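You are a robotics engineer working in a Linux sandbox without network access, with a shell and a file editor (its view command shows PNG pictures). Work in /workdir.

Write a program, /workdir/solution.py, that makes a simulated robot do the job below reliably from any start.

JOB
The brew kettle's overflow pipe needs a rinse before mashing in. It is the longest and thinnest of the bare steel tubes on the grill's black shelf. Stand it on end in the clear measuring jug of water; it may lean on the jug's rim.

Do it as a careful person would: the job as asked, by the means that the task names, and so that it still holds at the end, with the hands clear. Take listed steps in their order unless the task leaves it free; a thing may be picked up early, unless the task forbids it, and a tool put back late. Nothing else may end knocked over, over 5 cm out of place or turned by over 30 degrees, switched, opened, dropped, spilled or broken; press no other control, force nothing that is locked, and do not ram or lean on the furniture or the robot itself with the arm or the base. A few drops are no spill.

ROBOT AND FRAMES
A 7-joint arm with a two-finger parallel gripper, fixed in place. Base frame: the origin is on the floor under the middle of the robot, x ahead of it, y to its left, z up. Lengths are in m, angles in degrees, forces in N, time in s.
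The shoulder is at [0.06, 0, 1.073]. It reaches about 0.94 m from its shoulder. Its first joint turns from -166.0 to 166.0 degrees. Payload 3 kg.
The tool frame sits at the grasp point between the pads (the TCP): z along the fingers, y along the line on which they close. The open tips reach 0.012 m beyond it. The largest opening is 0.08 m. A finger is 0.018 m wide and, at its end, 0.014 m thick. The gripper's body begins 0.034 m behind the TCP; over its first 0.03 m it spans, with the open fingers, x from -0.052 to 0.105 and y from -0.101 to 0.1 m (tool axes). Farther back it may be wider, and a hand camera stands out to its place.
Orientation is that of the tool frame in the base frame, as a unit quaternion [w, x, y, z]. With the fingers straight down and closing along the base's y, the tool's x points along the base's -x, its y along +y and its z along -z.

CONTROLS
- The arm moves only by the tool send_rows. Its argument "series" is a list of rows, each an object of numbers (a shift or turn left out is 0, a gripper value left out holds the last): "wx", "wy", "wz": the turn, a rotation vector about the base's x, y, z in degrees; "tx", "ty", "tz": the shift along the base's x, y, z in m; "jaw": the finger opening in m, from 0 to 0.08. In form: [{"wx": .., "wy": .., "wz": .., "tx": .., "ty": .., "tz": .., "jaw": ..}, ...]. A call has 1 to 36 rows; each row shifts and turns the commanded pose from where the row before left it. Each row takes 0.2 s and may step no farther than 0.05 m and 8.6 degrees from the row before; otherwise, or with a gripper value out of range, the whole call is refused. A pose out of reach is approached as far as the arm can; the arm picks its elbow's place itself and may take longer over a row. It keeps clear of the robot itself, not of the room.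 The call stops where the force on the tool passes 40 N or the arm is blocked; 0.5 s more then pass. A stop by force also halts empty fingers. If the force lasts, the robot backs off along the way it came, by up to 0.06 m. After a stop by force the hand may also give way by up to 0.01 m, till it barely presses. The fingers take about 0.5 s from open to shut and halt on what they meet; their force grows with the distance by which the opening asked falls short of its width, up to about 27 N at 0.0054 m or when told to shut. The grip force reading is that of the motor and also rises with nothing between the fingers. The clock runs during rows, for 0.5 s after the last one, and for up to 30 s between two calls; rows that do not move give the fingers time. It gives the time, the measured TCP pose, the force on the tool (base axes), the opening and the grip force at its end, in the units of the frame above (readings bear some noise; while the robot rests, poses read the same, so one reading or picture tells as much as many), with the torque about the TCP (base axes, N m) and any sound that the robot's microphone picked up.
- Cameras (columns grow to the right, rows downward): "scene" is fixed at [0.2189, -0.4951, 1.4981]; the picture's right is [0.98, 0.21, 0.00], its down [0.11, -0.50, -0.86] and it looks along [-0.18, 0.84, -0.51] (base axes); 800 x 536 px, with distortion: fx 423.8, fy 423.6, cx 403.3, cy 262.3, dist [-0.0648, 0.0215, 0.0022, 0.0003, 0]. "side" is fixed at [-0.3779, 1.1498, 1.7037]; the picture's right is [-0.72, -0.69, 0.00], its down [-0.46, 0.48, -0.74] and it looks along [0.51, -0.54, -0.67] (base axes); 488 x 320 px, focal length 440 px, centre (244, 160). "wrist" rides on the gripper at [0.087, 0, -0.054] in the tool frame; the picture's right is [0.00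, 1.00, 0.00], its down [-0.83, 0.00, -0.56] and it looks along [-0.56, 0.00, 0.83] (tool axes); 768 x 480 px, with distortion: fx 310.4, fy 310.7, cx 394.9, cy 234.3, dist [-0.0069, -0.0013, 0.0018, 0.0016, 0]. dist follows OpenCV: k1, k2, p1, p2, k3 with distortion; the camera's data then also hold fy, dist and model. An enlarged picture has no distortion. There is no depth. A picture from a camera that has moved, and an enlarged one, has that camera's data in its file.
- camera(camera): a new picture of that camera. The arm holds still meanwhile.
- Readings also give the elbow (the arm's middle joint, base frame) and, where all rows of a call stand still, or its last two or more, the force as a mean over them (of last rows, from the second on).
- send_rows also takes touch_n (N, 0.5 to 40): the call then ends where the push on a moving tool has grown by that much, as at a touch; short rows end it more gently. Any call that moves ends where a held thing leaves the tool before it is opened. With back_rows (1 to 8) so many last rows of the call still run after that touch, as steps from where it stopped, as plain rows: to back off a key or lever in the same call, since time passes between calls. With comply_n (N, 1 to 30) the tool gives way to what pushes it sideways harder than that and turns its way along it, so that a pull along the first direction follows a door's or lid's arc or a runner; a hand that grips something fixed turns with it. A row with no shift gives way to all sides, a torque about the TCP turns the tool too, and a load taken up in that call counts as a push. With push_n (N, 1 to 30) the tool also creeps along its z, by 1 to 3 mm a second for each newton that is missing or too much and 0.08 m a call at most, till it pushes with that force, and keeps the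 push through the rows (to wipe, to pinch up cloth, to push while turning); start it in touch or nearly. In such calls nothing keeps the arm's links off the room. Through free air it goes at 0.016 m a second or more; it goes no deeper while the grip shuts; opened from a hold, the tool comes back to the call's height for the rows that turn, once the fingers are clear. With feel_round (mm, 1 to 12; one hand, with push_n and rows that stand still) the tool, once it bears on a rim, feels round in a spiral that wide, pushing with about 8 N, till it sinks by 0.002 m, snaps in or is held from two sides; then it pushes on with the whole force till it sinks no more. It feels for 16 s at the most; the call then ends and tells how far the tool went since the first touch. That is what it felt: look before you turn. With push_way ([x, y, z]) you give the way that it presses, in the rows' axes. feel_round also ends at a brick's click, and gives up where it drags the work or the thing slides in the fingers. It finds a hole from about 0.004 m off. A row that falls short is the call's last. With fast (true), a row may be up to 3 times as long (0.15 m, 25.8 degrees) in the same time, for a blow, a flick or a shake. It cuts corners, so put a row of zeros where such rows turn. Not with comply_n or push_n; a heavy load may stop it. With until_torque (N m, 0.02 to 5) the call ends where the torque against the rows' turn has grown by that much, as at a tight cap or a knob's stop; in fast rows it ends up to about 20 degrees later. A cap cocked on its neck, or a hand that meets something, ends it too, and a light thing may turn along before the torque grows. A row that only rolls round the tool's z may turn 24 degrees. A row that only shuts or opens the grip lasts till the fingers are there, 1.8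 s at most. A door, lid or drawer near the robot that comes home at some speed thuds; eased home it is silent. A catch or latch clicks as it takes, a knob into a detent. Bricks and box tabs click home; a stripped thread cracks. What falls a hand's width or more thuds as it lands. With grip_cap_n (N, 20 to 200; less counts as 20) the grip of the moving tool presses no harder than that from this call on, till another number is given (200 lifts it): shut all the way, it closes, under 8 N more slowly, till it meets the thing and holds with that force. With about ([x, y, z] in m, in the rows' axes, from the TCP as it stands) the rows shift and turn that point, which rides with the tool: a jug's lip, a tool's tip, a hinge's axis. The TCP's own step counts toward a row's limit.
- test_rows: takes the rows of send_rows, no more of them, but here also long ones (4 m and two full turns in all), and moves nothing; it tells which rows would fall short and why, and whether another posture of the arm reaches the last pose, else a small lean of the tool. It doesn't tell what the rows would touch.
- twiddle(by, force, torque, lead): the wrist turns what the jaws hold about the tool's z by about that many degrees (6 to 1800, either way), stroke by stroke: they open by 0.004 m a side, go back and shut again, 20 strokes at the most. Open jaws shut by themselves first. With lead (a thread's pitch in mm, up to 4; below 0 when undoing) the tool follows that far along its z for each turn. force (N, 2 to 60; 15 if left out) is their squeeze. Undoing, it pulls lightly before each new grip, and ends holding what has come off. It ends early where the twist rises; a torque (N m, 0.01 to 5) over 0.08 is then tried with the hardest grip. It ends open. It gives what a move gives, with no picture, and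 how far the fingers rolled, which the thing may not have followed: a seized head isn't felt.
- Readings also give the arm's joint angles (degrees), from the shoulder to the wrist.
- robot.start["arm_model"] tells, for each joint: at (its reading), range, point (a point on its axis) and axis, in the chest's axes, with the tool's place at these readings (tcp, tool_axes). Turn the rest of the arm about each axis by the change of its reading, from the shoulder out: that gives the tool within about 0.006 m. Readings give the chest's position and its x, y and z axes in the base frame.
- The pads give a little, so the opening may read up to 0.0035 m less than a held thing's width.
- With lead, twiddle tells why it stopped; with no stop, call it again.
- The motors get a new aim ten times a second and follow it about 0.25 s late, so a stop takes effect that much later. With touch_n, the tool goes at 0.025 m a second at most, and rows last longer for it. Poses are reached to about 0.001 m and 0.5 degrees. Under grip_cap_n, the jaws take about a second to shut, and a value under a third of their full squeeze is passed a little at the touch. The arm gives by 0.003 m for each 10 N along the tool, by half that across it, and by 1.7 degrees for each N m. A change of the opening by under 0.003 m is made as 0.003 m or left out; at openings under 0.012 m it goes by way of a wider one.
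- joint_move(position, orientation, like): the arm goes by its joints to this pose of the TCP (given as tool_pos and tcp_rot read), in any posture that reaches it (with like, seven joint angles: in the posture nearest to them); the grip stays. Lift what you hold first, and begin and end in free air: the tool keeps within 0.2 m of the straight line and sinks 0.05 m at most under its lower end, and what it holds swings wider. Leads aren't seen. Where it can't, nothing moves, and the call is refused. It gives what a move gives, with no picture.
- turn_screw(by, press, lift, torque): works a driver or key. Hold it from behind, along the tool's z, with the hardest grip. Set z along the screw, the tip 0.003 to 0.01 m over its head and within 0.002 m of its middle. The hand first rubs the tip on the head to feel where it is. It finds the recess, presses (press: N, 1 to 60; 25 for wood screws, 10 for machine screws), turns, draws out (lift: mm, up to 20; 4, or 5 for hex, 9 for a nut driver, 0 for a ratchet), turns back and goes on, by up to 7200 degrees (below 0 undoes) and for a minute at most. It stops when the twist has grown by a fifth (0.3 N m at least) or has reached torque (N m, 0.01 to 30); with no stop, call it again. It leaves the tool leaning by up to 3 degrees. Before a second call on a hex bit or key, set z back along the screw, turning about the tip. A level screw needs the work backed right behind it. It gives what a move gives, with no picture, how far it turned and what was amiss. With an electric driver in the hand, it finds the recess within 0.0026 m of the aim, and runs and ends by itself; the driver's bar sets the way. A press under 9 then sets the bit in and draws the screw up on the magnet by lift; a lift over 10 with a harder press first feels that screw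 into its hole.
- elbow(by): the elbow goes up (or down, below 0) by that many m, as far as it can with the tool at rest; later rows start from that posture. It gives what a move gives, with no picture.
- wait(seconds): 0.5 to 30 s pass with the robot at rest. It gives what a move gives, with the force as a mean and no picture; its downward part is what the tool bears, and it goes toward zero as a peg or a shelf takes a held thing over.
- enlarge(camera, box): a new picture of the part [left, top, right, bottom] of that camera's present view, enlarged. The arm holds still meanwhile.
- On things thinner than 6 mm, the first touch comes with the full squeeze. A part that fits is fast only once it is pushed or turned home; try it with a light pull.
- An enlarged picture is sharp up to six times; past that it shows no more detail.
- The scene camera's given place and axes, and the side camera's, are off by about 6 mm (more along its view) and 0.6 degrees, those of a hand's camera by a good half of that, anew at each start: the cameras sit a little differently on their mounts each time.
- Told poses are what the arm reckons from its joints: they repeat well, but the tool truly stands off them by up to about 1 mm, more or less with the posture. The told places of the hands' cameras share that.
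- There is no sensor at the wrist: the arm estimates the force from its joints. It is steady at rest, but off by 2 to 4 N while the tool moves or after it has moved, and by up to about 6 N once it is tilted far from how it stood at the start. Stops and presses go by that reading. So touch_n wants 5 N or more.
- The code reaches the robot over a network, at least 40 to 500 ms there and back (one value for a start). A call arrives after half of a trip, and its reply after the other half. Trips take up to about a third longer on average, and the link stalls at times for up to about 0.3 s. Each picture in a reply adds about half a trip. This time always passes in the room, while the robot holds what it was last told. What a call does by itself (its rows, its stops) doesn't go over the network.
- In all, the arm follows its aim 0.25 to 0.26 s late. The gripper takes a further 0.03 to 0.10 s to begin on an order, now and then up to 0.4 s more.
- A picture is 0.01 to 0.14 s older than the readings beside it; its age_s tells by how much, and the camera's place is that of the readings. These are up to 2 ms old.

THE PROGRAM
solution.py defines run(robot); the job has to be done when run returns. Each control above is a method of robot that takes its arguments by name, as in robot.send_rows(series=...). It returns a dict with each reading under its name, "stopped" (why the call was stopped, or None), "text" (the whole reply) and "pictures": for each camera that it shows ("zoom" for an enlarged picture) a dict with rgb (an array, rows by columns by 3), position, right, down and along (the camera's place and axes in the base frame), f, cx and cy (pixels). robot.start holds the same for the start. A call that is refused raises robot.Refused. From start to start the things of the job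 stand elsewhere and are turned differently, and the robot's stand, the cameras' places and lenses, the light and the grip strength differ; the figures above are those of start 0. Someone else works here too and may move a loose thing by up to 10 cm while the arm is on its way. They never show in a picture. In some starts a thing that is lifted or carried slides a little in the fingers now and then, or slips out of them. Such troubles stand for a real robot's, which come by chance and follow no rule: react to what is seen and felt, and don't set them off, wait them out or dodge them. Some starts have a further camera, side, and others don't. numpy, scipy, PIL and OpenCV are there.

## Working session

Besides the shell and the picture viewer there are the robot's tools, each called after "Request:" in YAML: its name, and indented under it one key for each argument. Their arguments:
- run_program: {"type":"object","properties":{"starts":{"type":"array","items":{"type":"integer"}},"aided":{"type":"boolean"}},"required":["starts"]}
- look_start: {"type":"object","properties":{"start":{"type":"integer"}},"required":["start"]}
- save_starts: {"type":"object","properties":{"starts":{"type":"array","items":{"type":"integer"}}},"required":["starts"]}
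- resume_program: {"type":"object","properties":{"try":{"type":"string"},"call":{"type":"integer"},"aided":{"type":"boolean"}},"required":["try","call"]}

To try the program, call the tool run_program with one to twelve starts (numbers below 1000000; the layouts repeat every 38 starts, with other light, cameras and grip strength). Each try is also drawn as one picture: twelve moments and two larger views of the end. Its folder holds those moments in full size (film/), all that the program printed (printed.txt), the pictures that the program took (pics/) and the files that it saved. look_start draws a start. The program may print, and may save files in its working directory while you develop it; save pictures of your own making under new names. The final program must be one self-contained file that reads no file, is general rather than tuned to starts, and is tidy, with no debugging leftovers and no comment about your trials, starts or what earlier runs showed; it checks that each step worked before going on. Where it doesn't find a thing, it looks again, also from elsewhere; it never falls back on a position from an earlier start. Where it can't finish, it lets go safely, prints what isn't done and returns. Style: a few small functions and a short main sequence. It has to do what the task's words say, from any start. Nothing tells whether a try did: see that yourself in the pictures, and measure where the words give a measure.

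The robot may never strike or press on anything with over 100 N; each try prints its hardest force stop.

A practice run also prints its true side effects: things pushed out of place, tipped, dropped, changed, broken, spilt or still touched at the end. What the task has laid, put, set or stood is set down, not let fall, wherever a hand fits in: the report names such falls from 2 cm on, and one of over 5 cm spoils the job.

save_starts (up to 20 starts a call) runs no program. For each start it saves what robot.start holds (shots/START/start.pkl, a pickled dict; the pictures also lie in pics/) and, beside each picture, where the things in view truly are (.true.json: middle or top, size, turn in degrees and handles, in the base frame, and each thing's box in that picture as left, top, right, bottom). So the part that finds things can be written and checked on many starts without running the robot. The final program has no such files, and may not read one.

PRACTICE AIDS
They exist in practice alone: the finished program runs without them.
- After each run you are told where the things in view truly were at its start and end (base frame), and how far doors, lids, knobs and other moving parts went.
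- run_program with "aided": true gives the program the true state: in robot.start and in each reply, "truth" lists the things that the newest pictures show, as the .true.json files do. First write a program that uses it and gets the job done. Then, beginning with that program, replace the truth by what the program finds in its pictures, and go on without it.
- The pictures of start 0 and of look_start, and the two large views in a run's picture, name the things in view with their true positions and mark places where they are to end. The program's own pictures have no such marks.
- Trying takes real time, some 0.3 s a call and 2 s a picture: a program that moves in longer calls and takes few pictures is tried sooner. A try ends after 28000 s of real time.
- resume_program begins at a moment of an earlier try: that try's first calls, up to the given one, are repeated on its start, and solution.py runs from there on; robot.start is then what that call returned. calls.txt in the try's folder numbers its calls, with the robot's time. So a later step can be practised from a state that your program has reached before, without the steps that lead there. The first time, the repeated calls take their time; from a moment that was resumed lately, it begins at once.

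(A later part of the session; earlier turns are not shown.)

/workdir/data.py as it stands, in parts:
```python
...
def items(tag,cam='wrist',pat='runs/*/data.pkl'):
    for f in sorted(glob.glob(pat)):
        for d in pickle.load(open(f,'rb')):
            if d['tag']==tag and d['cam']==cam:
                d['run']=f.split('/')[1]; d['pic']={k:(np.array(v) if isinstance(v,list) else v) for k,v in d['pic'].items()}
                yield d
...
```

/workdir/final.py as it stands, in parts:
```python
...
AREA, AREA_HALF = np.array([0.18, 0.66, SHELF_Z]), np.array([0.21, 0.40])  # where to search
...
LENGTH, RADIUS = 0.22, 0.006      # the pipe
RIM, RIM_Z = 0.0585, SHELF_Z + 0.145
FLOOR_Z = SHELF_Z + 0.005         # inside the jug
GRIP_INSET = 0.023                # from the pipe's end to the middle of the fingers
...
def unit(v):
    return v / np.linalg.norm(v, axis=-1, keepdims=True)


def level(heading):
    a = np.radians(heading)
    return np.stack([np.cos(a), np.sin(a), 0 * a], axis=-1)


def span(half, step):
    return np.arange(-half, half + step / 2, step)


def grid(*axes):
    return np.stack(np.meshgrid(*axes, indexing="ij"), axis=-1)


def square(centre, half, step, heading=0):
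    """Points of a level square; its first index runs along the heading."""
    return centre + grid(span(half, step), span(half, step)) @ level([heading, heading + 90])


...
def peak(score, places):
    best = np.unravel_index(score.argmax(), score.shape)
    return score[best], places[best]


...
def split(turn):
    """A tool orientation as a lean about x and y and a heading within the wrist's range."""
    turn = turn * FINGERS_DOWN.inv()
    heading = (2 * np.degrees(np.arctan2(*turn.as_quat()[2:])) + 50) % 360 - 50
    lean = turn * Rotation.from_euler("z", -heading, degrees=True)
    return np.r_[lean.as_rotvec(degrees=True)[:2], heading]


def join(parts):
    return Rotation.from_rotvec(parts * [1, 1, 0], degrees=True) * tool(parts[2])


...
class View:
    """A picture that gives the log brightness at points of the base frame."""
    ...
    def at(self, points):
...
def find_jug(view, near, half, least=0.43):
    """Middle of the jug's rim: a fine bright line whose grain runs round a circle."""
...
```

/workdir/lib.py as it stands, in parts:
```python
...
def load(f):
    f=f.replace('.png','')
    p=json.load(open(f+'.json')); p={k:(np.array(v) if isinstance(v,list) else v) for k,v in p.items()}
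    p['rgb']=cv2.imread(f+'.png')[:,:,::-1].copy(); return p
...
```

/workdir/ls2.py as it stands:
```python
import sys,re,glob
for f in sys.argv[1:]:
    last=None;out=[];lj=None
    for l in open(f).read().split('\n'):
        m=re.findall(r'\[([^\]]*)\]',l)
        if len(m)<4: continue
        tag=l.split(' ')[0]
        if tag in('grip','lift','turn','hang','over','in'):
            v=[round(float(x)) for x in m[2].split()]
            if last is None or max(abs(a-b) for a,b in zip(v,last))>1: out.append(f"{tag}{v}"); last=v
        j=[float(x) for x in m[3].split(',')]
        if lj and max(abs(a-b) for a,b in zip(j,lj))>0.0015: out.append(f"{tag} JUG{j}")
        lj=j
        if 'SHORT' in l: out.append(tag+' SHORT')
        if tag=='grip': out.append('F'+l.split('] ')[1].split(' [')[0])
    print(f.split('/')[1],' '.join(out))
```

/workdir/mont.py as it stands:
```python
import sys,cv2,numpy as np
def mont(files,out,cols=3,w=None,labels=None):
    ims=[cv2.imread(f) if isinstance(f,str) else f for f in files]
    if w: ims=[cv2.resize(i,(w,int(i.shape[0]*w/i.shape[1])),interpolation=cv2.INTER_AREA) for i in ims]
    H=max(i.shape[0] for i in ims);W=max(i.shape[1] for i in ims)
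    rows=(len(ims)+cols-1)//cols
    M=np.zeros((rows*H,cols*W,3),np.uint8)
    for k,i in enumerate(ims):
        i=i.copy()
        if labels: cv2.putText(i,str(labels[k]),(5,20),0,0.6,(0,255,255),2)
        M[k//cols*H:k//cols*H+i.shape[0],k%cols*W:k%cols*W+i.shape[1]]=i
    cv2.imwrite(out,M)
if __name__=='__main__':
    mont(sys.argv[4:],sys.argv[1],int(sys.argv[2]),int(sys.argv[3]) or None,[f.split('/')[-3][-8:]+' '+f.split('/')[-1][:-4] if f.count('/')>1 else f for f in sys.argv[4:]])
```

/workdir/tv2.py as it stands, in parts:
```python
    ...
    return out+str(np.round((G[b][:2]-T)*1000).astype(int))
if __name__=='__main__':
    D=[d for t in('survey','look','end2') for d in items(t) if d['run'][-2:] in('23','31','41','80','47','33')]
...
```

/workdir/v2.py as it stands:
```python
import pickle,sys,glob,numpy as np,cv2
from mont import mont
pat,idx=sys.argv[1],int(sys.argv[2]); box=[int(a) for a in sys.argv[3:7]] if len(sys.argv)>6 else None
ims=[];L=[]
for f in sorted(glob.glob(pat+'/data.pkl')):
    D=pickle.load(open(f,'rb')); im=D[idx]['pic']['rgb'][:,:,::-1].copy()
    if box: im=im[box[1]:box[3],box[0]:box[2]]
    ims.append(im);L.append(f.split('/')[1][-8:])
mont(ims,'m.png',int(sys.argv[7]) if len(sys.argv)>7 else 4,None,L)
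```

View /workdir/m.png

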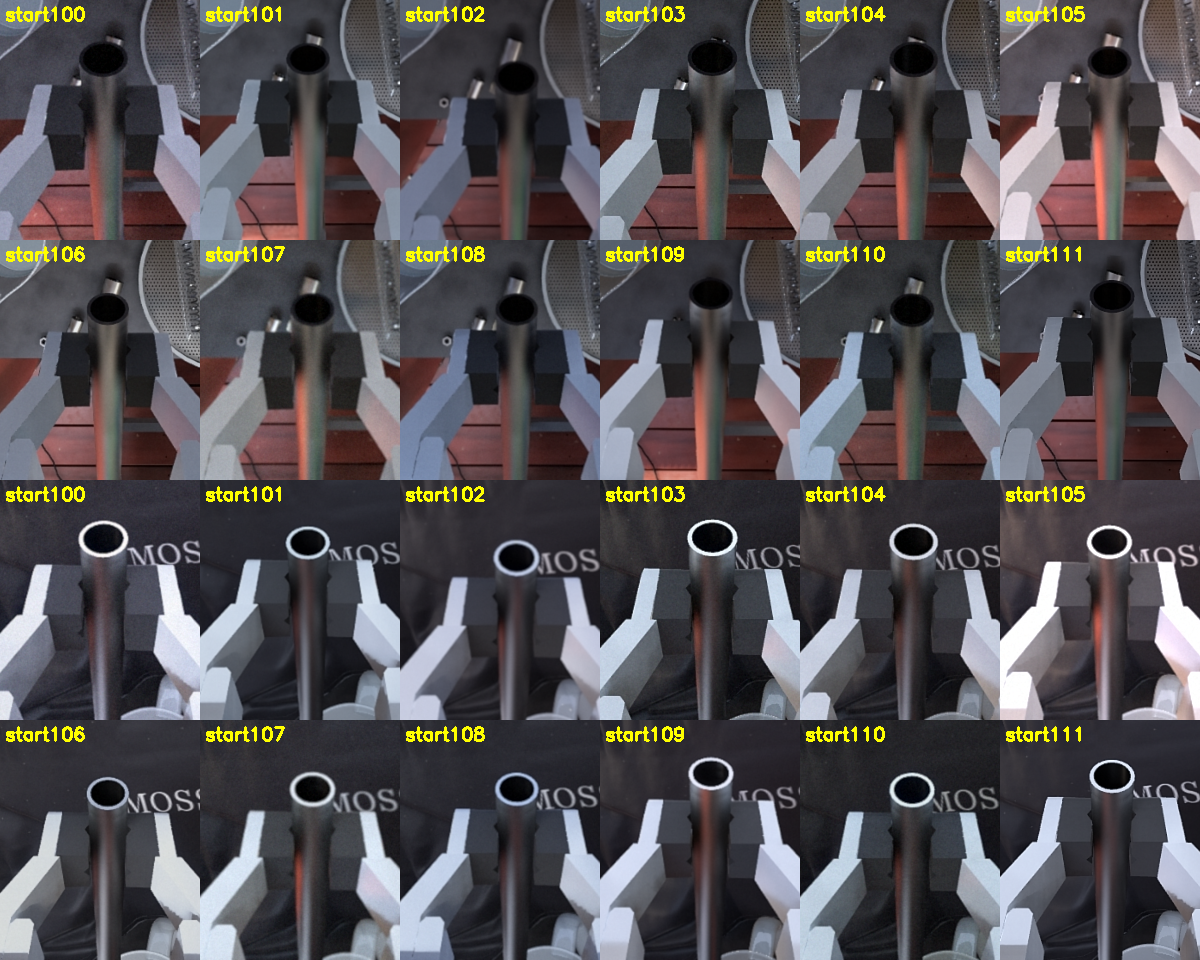

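```bash
cd /workdir && python3 - <<'E'
import pickle,glob
for f in ['runs/018_start0/data.pkl']+sorted(glob.glob('runs/01[56]*/data.pkl'))[:1]:
    D=pickle.load(open(f,'rb'))
    print(f,[(d['tag'],d['cam']) for d in D]); print(D[-1].keys()); print(D[-1]['T']['overflow pipe'])
print(len(glob.glob('runs/01[56]*/data.pkl')), sorted(glob.glob('runs/01[567]*')))
E
```

```text
runs/018_start0/data.pkl [('locate_pipe', 'wrist'), ('locate_pipe', 'wrist'), ('locate_pipe', 'wrist'), ('locate_jug', 'wrist'), ('stand_in_jug/locate_jug', 'wrist'), ('stand_in_jug', 'wrist'), ('stand_in_jug', 'wrist'), ('', 'wrist')]
dict_keys(['tag', 'cam', 'pic', 'T', 'p', 'q', 'gap'])
{'name': 'overflow pipe', 'centre': [0.254, 0.709, 0.796], 'size': [0.014, 0.012, 0.22], 'yaw': -52.0, 'tilt': 155, 'foot_top_z': [0.693, 0.9]}
runs/015_start23/data.pkl [('survey', 'wrist'), ('survey', 'scene'), ('close', 'wrist'), ('hover', 'wrist'), ('lift', 'wrist'), ('hang', 'wrist'), ('hang', 'scene'), ('over', 'wrist'), ('over', 'scene'), ('back', 'wrist'), ('end', 'wrist')]
dict_keys(['tag', 'cam', 'pic', 'T', 'p', 'q', 'gap'])
{'name': 'overflow pipe', 'centre': [0.231, 0.761, 0.789], 'size': [0.014, 0.012, 0.22], 'yaw': -119.0, 'tilt': 146, 'foot_top_z': [0.693, 0.885]}
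20 ['runs/015_start23', 'runs/015_start31', 'runs/015_start37', 'runs/015_start39', 'runs/015_start40', 'runs/015_start41', 'runs/015_start42', 'runs/015_start43', 'runs/015_start45', 'runs/015_start47', 'runs/015_start48', 'runs/015_start55', 'runs/016_start23', 'runs/016_start31', 'runs/016_start33', 'runs/016_start41', 'runs/016_start44', 'runs/016_start46', 'runs/016_start47', 'runs/016_start80', 'runs/017_start13', 'runs/017_start47', 'runs/017_start48']
```

```bash
cd /workdir && cat > th1.py <<'E'
import sys,pickle,glob,time
from final import *
from scipy.optimize import minimize
def ring_contrast(view, ends, ways):
    """How much a tube's end face outshines its bore."""
    u = unit(np.cross(ways, view.axes[2] + view.axes[1]))
    v = np.cross(ways, u)
    c = level(np.arange(0, 360, 10))
    spokes = c[:, :1] * u[..., None, :] + c[:, 1:2] * v[..., None, :]
    bore, face, outside = (view.at(ends[..., None, :] + r * spokes) for r in (0.0044, 0.0055, 0.0066))
    return np.nan_to_num(np.tanh((face - bore) / 1.5) + np.tanh((face-outside)/1.5)/2).mean(axis=-1)
def side_contrast(view, ends, ways, d=0.0006):
    axis = ends[..., None, :] + np.linspace(0.02, 0.16, 30)[:, None] * ways[..., None, :]
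    side = unit(np.cross(ways, ends - view.eye))[..., None, :]
    steps = [view.at(axis + s * (RADIUS + d) * side) - view.at(axis + s * (RADIUS - d) * side) for s in (1, -1)]
    return np.tanh(abs(np.nan_to_num(steps)) / 0.2).mean(axis=(0, -1))
def held(view, place, turn, ws):
    def model(p):
        droop=p[...,3]
        way = np.stack([-np.cos(droop), 0*droop, np.sin(droop)], -1)
        end = np.stack([0*droop, p[...,1], RADIUS+p[...,2]],-1) - p[...,:1]*way
        R=turn.as_matrix().T
        return place+end@R, way@R
    def score(p,ws=ws): 
        m=model(p); return ring_contrast(view,*m)+(ws*side_contrast(view,*m) if ws else 0)
    G=grid(GRIP_INSET+span(0.02,0.001),span(0.008,0.001),[0],np.radians(np.arange(-10,60,10)))
    s,p=peak(score(G,0),G)
    best=None
    for k in range(12):
        G=p+grid(*[span(1,1/2)]*4)*np.array([0.002,0.0006,0.002,0.1])*0.8**k
        s,p=peak(score(G),G)
    return s,p,model(p)
if __name__=='__main__':
  tags=sys.argv[2].split(',');ws=float(sys.argv[3])
  for f in sorted(glob.glob(sys.argv[1]+'/data.pkl')):
    for i,d in enumerate(pickle.load(open(f,'rb'))):
        if d['cam']=='wrist' and d['tag'] in tags:
            pic={k:(np.array(v) if isinstance(v,list) else v) for k,v in d['pic'].items()}
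            v=View(pic,0);R=Rotation.from_quat(d['q']);t=time.time()
            s,p,m=held(v,d['p'],R,ws)
            tr=''
            if d['T']:
                c=R.inv().apply(np.array(d['T']['overflow pipe']['centre'])-d['p']); tr='true inset %.1f droop %.1f'%(110-1000*np.hypot(c[0],c[2]-0.006),np.degrees(np.arctan2(c[2]-0.006,-c[0])))
            print(f[5:-9],i,d['tag'],'s %.2f ring %.2f side %.2f'%(s,ring_contrast(v,*m),side_contrast(v,*m)),np.round(p[:3]*1000,1),'droop %.1f'%np.degrees(p[3]),tr,'%.1fs'%(time.time()-t))
E
python3 th1.py 'runs/01[89]*' stand_in_jug 0 | grep ' 5 '; python3 th1.py 'runs/01[89]*' stand_in_jug 0.5 | grep ' 5 ';  python3 th1.py 'runs/01[56]*' over 0;  python3 th1.py 'runs/01[56]*' over 0.5
```

```text
018_start0 5 stand_in_jug s 1.19 ring 1.19 side 0.50 [24.6 -2.5 -0.7] droop -0.5 true inset 21.2 droop 0.8 0.1s
018_start1 5 stand_in_jug s 1.08 ring 1.08 side 0.53 [23.9 -0.1  0.7] droop -1.9 true inset 24.4 droop 0.3 0.1s
018_start2 5 stand_in_jug s 0.95 ring 0.95 side 0.56 [19.4  2.4  1.9] droop 0.3 true inset 22.5 droop 0.2 0.1s
018_start3 5 stand_in_jug s 1.26 ring 1.26 side 0.55 [26.  -0.9 -4.4] droop 0.2 true inset 22.7 droop 0.9 0.1s
019_start100 5 stand_in_jug s 1.19 ring 1.19 side 0.58 [29.2 -1.5 -3.3] droop 1.2  0.1s
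019_start101 5 stand_in_jug s 1.20 ring 1.20 side 0.64 [20.1 -0.9  3.6] droop 1.4  0.1s
019_start102 5 stand_in_jug s 1.08 ring 1.08 side 0.56 [19.5  1.7 -1.8] droop -0.8  0.1s
019_start103 5 stand_in_jug s 1.29 ring 1.29 side 0.57 [30.1  0.4 -5. ] droop 0.2  0.1s
019_start104 5 stand_in_jug s 1.26 ring 1.26 side 0.50 [28.3  1.1 -4.2] droop 0.2  0.1s
019_start105 5 stand_in_jug s 1.13 ring 1.13 side 0.55 [24.1 -0.1 -1.6] droop -2.1  0.1s
019_start106 5 stand_in_jug s 1.16 ring 1.16 side 0.51 [17.4 -1.2  1. ] droop -1.3  0.1s
019_start107 5 stand_in_jug s 1.06 ring 1.06 side 0.56 [21.1  0.9 -0.8] droop -1.0  0.1s
019_start108 5 stand_in_jug s 1.15 ring 1.15 side 0.61 [18.7  2.   2. ] droop -0.4  0.1s
019_start109 5 stand_in_jug s 1.13 ring 1.13 side 0.62 [24.3  0.5  2.8] droop 0.6  0.1s
019_start110 5 stand_in_jug s 1.23 ring 1.23 side 0.55 [21.6  0.1 -1. ] droop -0.4  0.1s
019_start111 5 stand_in_jug s 1.28 ring 1.28 side 0.47 [26.9  0.6 -1.4] droop -1.6  0.1s
018_start0 5 stand_in_jug s 1.57 ring 1.16 side 0.81 [21.5 -2.6  3.9] droop 3.6 true inset 21.2 droop 0.8 0.1s
018_start1 5 stand_in_jug s 1.40 ring 1.06 side 0.67 [21.9 -0.1  4.1] droop 2.0 true inset 24.4 droop 0.3 0.1s
018_start2 5 stand_in_jug s 1.25 ring 0.93 side 0.63 [17.8  2.5  4.2] droop 3.3 true inset 22.5 droop 0.2 0.1s
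018_start3 5 stand_in_jug s 1.58 ring 1.25 side 0.66 [24.9 -1.  -1.9] droop 3.5 true inset 22.7 droop 0.9 0.1s
019_start100 5 stand_in_jug s 1.39 ring 1.09 side 0.60 [26.7 -1.5  2.3] droop 7.8  0.1s
019_start101 5 stand_in_jug s 1.57 ring 1.18 side 0.78 [19.3 -0.9  4.9] droop 2.9  0.1s
019_start102 5 stand_in_jug s 1.39 ring 1.08 side 0.62 [19.6  1.7 -1.5] droop 0.2  0.1s
019_start103 5 stand_in_jug s 1.60 ring 1.29 side 0.62 [30.   0.4 -4.5] droop 1.0  0.1s
019_start104 5 stand_in_jug s 1.54 ring 1.25 side 0.57 [28.   1.  -3.8] droop 0.6  0.1s
019_start105 5 stand_in_jug s 1.48 ring 1.13 side 0.70 [21.6 -0.1  2.1] droop 1.4  0.1s
019_start106 5 stand_in_jug s 1.49 ring 1.15 side 0.69 [14.8 -1.1  4.6] droop 3.5  0.1s
019_start107 5 stand_in_jug s 1.38 ring 1.05 side 0.65 [20.9  0.9  0.1] droop 0.7  0.1s
019_start108 5 stand_in_jug s 1.50 ring 1.14 side 0.73 [17.   2.1  4.6] droop 3.2  0.1s
019_start109 5 stand_in_jug s 1.47 ring 1.12 side 0.69 [23.5  0.4  4.2] droop 1.8  0.1s
019_start110 5 stand_in_jug s 1.50 ring 1.23 side 0.55 [21.2  0.  -0.7] droop -0.4  0.1s
019_start111 5 stand_in_jug s 1.54 ring 1.28 side 0.52 [25.5  0.5  0.6] droop -0.3  0.1s
015_start23 7 over s 1.35 ring 1.35 side 0.80 [34.2  4.   1.9] droop 16.5 true inset 28.3 droop 18.7 0.1s
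015_start31 7 over s 1.26 ring 1.26 side 0.88 [34.  -0.1  6.4] droop 16.3 true inset 28.4 droop 19.4 0.1s
015_start37 7 over s 1.02 ring 1.02 side 0.81 [34.7 -0.9  1.2] droop 15.6 true inset 28.8 droop 16.8 0.1s
015_start39 7 over s 1.21 ring 1.21 side 0.85 [28.7  6.2  1.1] droop 15.1 true inset 28.1 droop 17.0 0.1s
015_start40 7 over s 1.26 ring 1.26 side 0.82 [31.6  3.8  7.8] droop 14.7 true inset 29.9 droop 19.0 0.1s
015_start41 7 over s 1.11 ring 1.11 side 0.88 [27.6 -3.3  2.9] droop 15.9 true inset 28.0 droop 18.8 0.1s
015_start42 7 over s 1.27 ring 1.27 side 0.76 [27.5  1.9  2. ] droop 12.9 true inset 28.8 droop 17.0 0.1s
015_start43 7 over s 1.21 ring 1.21 side 0.90 [35.5  2.3  0.6] droop 16.4 true inset 29.6 droop 16.9 0.1s
015_start45 7 over s 1.28 ring 1.28 side 0.82 [30.4  0.7  1.5] droop 13.6 true inset 28.4 droop 16.5 0.1s
015_start47 7 over s 1.00 ring 1.00 side 0.71 [32.7 -1.6 -3.4] droop 15.8 true inset 28.9 droop 19.4 0.1s
015_start48 7 over s 1.08 ring 1.08 side 0.60 [26.5  2.1  3.1] droop 11.3 true inset 29.0 droop 16.3 0.1s
015_start55 7 over s 1.33 ring 1.33 side 0.79 [26.6  3.   4. ] droop 14.0 true inset 27.4 droop 16.1 0.1s
015_start23 7 over s 1.78 ring 1.35 side 0.86 [34.6  4.   2.5] droop 17.6 true inset 28.3 droop 18.7 0.1s
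015_start31 7 over s 1.70 ring 1.26 side 0.89 [33.7 -0.1  6.2] droop 15.8 true inset 28.4 droop 19.4 0.1s
015_start37 7 over s 1.44 ring 1.02 side 0.85 [35.  -1.   0.7] droop 15.3 true inset 28.8 droop 16.8 0.1s
015_start39 7 over s 1.64 ring 1.21 side 0.86 [28.8  6.2  0.9] droop 14.8 true inset 28.1 droop 17.0 0.1s
015_start40 7 over s 1.68 ring 1.26 side 0.84 [31.4  3.8  7.6] droop 14.1 true inset 29.9 droop 19.0 0.1s
015_start41 7 over s 1.58 ring 1.11 side 0.94 [27.4 -3.4  3.7] droop 17.2 true inset 28.0 droop 18.8 0.1s
015_start42 7 over s 1.66 ring 1.27 side 0.79 [27.1  1.9  2.7] droop 13.6 true inset 28.8 droop 17.0 0.1s
015_start43 7 over s 1.66 ring 1.21 side 0.90 [35.5  2.2  0.6] droop 16.4 true inset 29.6 droop 16.9 0.1s
015_start45 7 over s 1.74 ring 1.28 side 0.92 [30.1  0.7  3.1] droop 15.8 true inset 28.4 droop 16.5 0.1s
015_start47 7 over s 1.46 ring 1.00 side 0.92 [32.7 -1.6 -1.7] droop 18.2 true inset 28.9 droop 19.4 0.1s
015_start48 7 over s 1.52 ring 1.08 side 0.88 [25.6  2.2  6.2] droop 16.0 true inset 29.0 droop 16.3 0.1s
015_start55 7 over s 1.77 ring 1.33 side 0.88 [26.7  3.   5.2] droop 16.2 true inset 27.4 droop 16.1 0.1s
```

```bash
cd /workdir && cat > th2.py <<'E'
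import sys,pickle,glob,time
from final import *
import final
def stands(view, jug):
    c = grid(np.arange(0, 360, 1.5), span(0.02, 0.002), [0.015, 0.03])
    rim = jug + (RIM - RADIUS) * level(c[..., 0])
    foot = np.r_[jug[:2], FLOOR_Z] + c[..., 1:2] * level(c[..., 0] + 90) - c[..., 2:] * level(c[..., 0])
    way = unit(rim - foot)[..., None, :]
    axis = foot[..., None, :] + way * np.linspace(0.05, LENGTH - 0.01, 30)[:, None]
    side = unit(np.cross(way, axis - view.eye))
    edges = [abs(view.at(axis + s * 0.75 * side) - view.at(axis + s * 1.25 * side)) for s in (RADIUS, -RADIUS)]
    return peak(np.tanh(np.nan_to_num(np.minimum(*edges)) / 0.2).mean(axis=-1), c)
def V(d): return View({k:(np.array(v) if isinstance(v,list) else v) for k,v in d['pic'].items()},0)
if __name__=='__main__':
  for f in sorted(glob.glob(sys.argv[1]+'/data.pkl')):
    out=[]
    for i,d in enumerate(pickle.load(open(f,'rb'))):
        if d['cam']=='wrist' and d['tag'] in sys.argv[2].split(','):
            v=V(d); j=find_jug(v,AREA,0.46); t=time.time()
            if j is None: out.append('%d nojug'%i); continue
            s,c=stands(v,j); out.append('%d %s %.2f %s'%(i,d['tag'][:6],s,np.round(c*[1,1000,1000])))
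    print(f[5:-9],' | '.join(out),'%.1f'%(time.time()-t))
E
python3 th2.py 'runs/01[89]*' ',locate_jug,stand_in_jug/locate_jug'; python3 th2.py 'runs/01[56]*' 'end,end2,survey,look'
```

```text
018_start0 3 locate 0.19 [92. 10. 15.] | 4 stand_ 0.16 [ 42. -18.  15.] | 7  0.90 [270.   2.  30.] 0.1
018_start1 3 locate 0.29 [22. 18. 15.] | 4 stand_ 0.16 [336.  20.  30.] | 7  0.97 [267.  -2.  30.] 0.1
018_start2 3 locate 0.22 [110.  20.  15.] | 4 stand_ 0.16 [334.  -0.  15.] | 7  0.88 [266. -10.  15.] 0.1
018_start3 3 locate 0.25 [356.  16.  15.] | 4 stand_ 0.14 [118. -12.  15.] | 7  0.95 [267.  -2.  30.] 0.1
019_start100 3 locate 0.18 [81.  6. 15.] | 4 stand_ 0.18 [100.  -6.  15.] | 7  0.88 [264.  -6.  30.] 0.1
019_start101 3 locate 0.20 [ 38. -10.  15.] | 4 stand_ 0.16 [100. -10.  15.] | 7  0.88 [266.  -6.  30.] 0.1
019_start102 3 locate 0.20 [66. 12. 15.] | 4 stand_ 0.16 [332.  10.  15.] | 7  0.86 [267.   2.  15.] 0.1
019_start103 3 locate 0.21 [ 4.  8. 30.] | 4 stand_ 0.16 [52.  2. 15.] | 7  0.97 [266.  -8.  30.] 0.1
019_start104 3 locate 0.19 [342.  16.  15.] | 4 stand_ 0.15 [100.   4.  15.] | 7  0.96 [266.  -6.  30.] 0.1
019_start105 3 locate 0.20 [ 0. 20. 30.] | 4 stand_ 0.17 [100. -10.  15.] | 7  0.95 [260.  -6.  15.] 0.1
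019_start106 3 locate 0.17 [69. 18. 15.] | 4 stand_ 0.16 [ 98. -16.  15.] | 7  0.89 [262.  -0.  15.] 0.1
019_start107 3 locate 0.20 [33. 20. 15.] | 4 stand_ 0.15 [99. -6. 15.] | 7  0.80 [266.  -0.  15.] 0.1
019_start108 3 locate 0.17 [81. 20. 15.] | 4 stand_ 0.17 [99. -8. 15.] | 7  0.91 [270.  -0.  30.] 0.1
019_start109 3 locate 0.19 [36. 20. 15.] | 4 stand_ 0.16 [99. -8. 15.] | 7  0.88 [261.  -6.  15.] 0.1
019_start110 3 locate 0.20 [340.  -2.  30.] | 4 stand_ 0.17 [100.  10.  15.] | 7  0.90 [264.  -8.  30.] 0.1
019_start111 3 locate 0.18 [72. -0. 15.] | 4 stand_ 0.18 [100.  -8.  15.] | 7  0.95 [266.  -4.  15.] 0.1
015_start23 0 survey 0.32 [118. -20.  15.] | 10 end 0.96 [222.  -2.  30.] 0.1
015_start31 0 survey 0.21 [ 0. 12. 15.] | 10 end 0.77 [207. -16.  30.] 0.1
015_start37 0 survey 0.17 [86.  6. 15.] | 10 end 0.87 [222.  -8.  30.] 0.1
015_start39 0 survey 0.20 [33. 18. 15.] | 10 end 0.81 [280.  20.  30.] 0.1
015_start40 0 survey 0.20 [114.  12.  15.] | 10 end 0.96 [282.  20.  30.] 0.1
015_start41 0 survey 0.27 [ 0.  2. 15.] | 10 end 0.92 [273.  18.  30.] 0.1
015_start42 0 survey 0.19 [172. -18.  15.] | 10 end 0.98 [282.  16.  30.] 0.1
015_start43 0 survey 0.18 [34. 20. 15.] | 10 end 0.87 [274.  20.  30.] 0.1
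015_start45 0 survey 0.21 [123.  20.  15.] | 10 end 0.83 [212. -14.  30.] 0.1
015_start47 0 survey 0.18 [126.  -4.  15.] | 10 end 0.97 [225.   2.  30.] 0.1
015_start48 0 survey 0.21 [339.  -0.  15.] | 10 end 0.84 [284.  10.  30.] 0.1
015_start55 0 survey 0.19 [ 0. 20. 15.] | 10 end 0.75 [220. -12.  30.] 0.1
016_start23 0 survey 0.27 [108.  10.  15.] | 4 look 0.28 [56. 10. 15.] | 8 end2 0.92 [272.   8.  15.] 0.1
016_start31 0 survey 0.17 [40. 16. 15.] | 4 look 0.18 [100.  -8.  15.] | 8 end2 0.85 [278.   8.  30.] 0.1
016_start33 0 survey 0.18 [70. 18. 15.] | 4 look 0.15 [98. -8. 15.] | 8 end2 0.92 [274.   6.  30.] 0.1
016_start41 0 survey 0.27 [14. 20. 15.] | 4 look 0.19 [117. -16.  15.] | 8 end2 0.91 [261.  -2.  30.] 0.1
016_start44 0 survey 0.20 [ 96. -16.  15.] | 4 look 0.18 [333. -20.  15.] | 8 end2 0.90 [272.  -2.  15.] 0.1
016_start46 0 survey 0.18 [78. 16. 15.] | 4 look 0.17 [324. -16.  15.] | 8 end2 0.92 [274.   6.  30.] 0.1
016_start47 0 survey 0.16 [104.  -8.  15.] | 4 look 0.20 [110.  -6.  15.] | 8 end2 0.91 [237. -14.  30.] 0.1
016_start80 0 survey 0.23 [111.  18.  15.] | 4 look 0.18 [200. -16.  15.] | 8 end2 1.00 [274.   4.  30.] 0.1
```

```bash
cd /workdir && cat > th3.py <<'E'
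import sys,pickle,glob,time
from final import *
from th2 import V
def jug_map(view, near, half):
    def slope(values):
        along_x, along_y = np.gradient(values)
        return along_x + 1j * along_y
    points = square(np.r_[near[:2], RIM_Z], half, 0.001)
    edge = np.nan_to_num(slope(view.at(points)))
    grain = gaussian_filter(edge ** 2, 1) / (gaussian_filter(abs(edge) ** 2, 1) + 1e-4)
    line = -gaussian_filter(slope(edge), 1)
    field = (grain + line / (abs(line) + 0.005)) / 2
    offsets = square(0, 0.07, 0.001) @ [1, 1j, 0]
    scores = []
    for radius in RIM + span(0.0015, 0.001):
        ring = np.exp(-((abs(offsets) - radius) / 0.001) ** 2)
        ring = ring / ring.sum() * np.exp(-2j * np.angle(offsets))
        scores.append(fftconvolve(field, ring, "same").real)
    return np.max(scores, axis=0),points
for f in sorted(glob.glob(sys.argv[1]+'/data.pkl')):
    D=pickle.load(open(f,'rb'))
    j=find_jug(V(D[4]),AREA,0.46)
    S,P=jug_map(V(D[6]),j,0.18)
    r=np.linalg.norm(P-j,axis=-1)
    s,p=peak(S*(r<0.012),P); s2,p2=peak(S*(r>0.02)*(r<0.11),P)
    print(f[5:-9],'%.3f'%s,np.round((p-j)*1000),'other %.3f'%s2,np.round((p2-j)*1000))
E
python3 th3.py 'runs/01[89]*'; python3 v2.py 'runs/019*' 6 100 280 560 480 3
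```

```text
018_start0 0.334 [0. 6. 0.] other 0.269 [32. 83.  0.]
018_start1 0.383 [2. 0. 0.] other 0.166 [42. -7.  0.]
018_start2 0.379 [ 4. -1.  0.] other 0.178 [36. -7.  0.]
018_start3 0.328 [-2.  3.  0.] other 0.222 [23. 82.  0.]
019_start100 0.282 [-4.  3.  0.] other 0.288 [25. 82.  0.]
019_start101 0.301 [2. 2. 0.] other 0.292 [31. 80.  0.]
019_start102 0.394 [ 1. -3.  0.] other 0.235 [36. 59.  0.]
019_start103 0.256 [-3.  0.  0.] other 0.279 [27. 78.  0.]
019_start104 0.289 [-3.  1.  0.] other 0.232 [25. 73.  0.]
019_start105 0.307 [1. 0. 0.] other 0.280 [27. 63.  0.]
019_start106 0.375 [4. 0. 0.] other 0.219 [31. 69.  0.]
019_start107 0.339 [ 2. -1.  0.] other 0.224 [27. 68.  0.]
019_start108 0.377 [4. 1. 0.] other 0.247 [30. 66.  0.]
019_start109 0.330 [1. 2. 0.] other 0.303 [29. 64.  0.]
019_start110 0.367 [ 2. -1.  0.] other 0.220 [27. 69.  0.]
019_start111 0.314 [2. 5. 0.] other 0.264 [24. 67.  0.]
```

View /workdir/m.png

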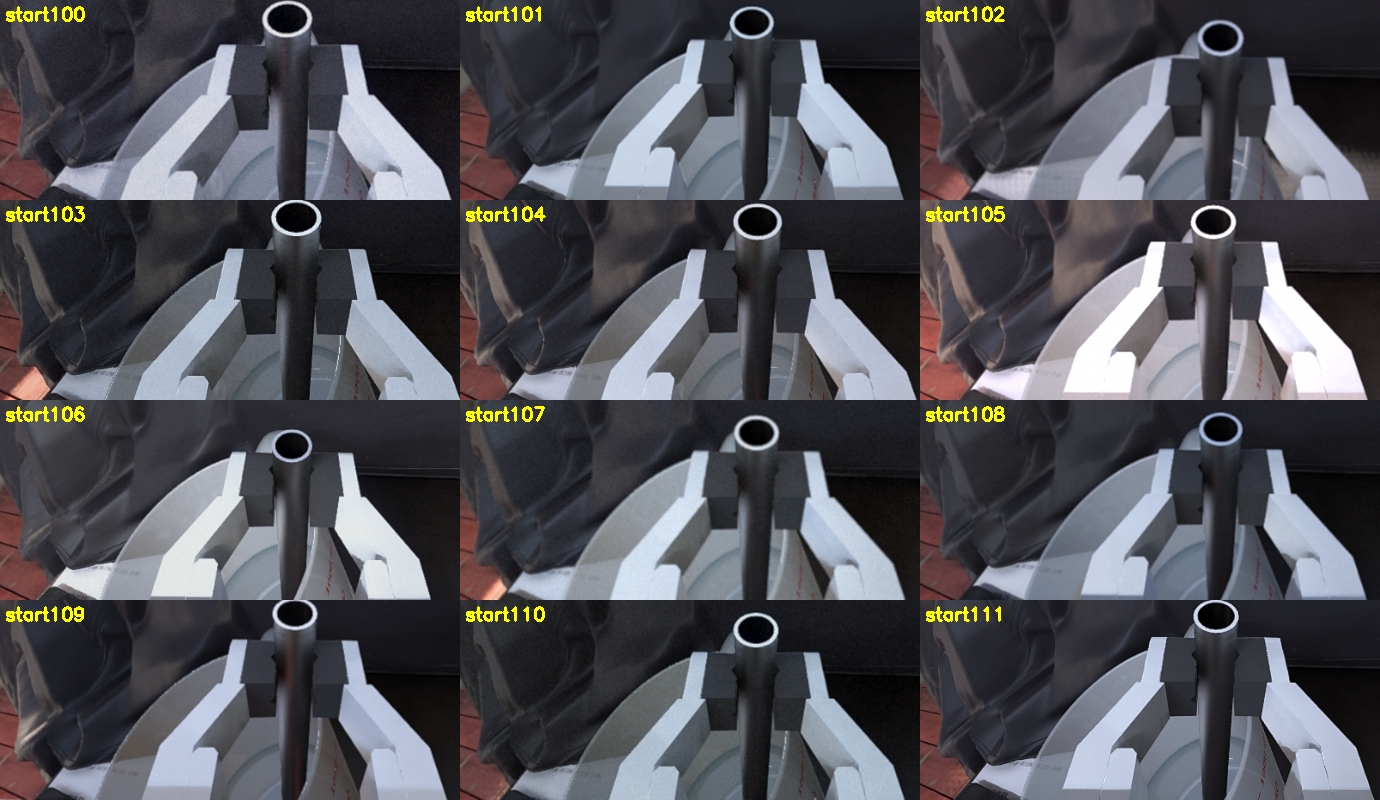

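```bash
cd /workdir && tail -45 aided4.py; for d in runs/01[67]*; do echo $d; python3 ls2.py $d 2>/dev/null | tail -8 | cut -c1-170; done | head -60
```

```text
    arm.go(*over([0.2,0.66],1.19,0)); arm.pic('survey')
    c=np.array(T['overflow pipe']['centre']); d=level(T['overflow pipe']['yaw']-90)
    arm.tag='close'
    arm.go(*over(c,1.03,74)); arm.go(*over(c,1.03,164)); arm.pic('closeB')
    arm.go(*over(c,1.03,74)); arm.go(*over(c,1.03,-16)); arm.pic('closeA')
    c=np.array(T['overflow pipe']['centre']); d=level(T['overflow pipe']['yaw']-90)
    g=c-0.080*d; R=holding(d,-UP); z=R.apply([0,0,1])
    tcp=g-(0.006+0.009*np.tan(A))*z
    arm.tag='hover'
    arm.go(tcp+[0,0,0.05],R,jaw=0.03)
    arm.pic('hover')
    arm.tag='down'
    arm.go(tcp+[0,0,0.005],R,step=0.015)
    arm.send([{'tz':-0.0015}]*8,touch_n=6)
    arm.tag='grip'
    arm.send([{'jaw':0.0}])
    arm.tag='lift'
    arm.go(arm.p+[0,0,0.04],step=0.01)
    mid=arm.R.inv().apply(T['overflow pipe']['centre']-arm.p)
    arm.go([0.14,0.6,0.92],about=mid)
    arm.tag='turn'
    arm.go([0.14,0.6,0.92],w=np.array([0,0,180.]),about=mid)
    if arm.st['finger_gap']<0.005: return
    def jug():
        J=T['measuring jug']; j=np.array(J['centre'])-0.014*level(J['yaw']); j[2]=0.69; return j
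    arm.tag='hang'
    arm.go(*over(jug()-[0,0.12,0],1.12,180)); arm.pic('look')
    L=np.radians(23); h=level(90); d=np.sin(L)*h-np.cos(L)*UP
    R=holding(d,level(0))
    arm.tag='over'
    mid=arm.R.inv().apply(T['overflow pipe']['centre']-arm.p)
    tip=mid+0.11*unit(mid-[0,0,0.009])
    foot=jug()+h*0.014+[0,0,0.008]
    arm.go(foot+[0,0,0.17],R,about=tip)
    arm.pic('over2')
    if arm.st['finger_gap']<0.005: return
    arm.tag='in'
    arm.go(foot-0.012*d,R,about=tip,step=0.015); arm.pic('in')
    arm.send([dict(zip(['tx','ty','tz'],map(float,d*0.002)))]*14,touch_n=5)
    arm.tag='open'
    arm.send([{'jaw':0.016},{},{'jaw':0.022},{},{'jaw':0.028},{},{'jaw':0.034},{}])
    arm.go(arm.p-0.08*R.apply([0,0,1]),step=0.015); arm.pic('back')
    arm.go(arm.p+[0,0,0.12],jaw=0.08)
    arm.go(*over(jug()-[0.0,0.0,0],1.12,180)); arm.pic('end2')
    for i in range(3): arm.st=robot.wait(seconds=10); arm.log()
runs/016_start23
runs/016_start31
runs/016_start33
runs/016_start41
runs/016_start44
runs/016_start46
runs/016_start47
runs/016_start80
runs/017_start13
runs/017_start47
runs/017_start48
```

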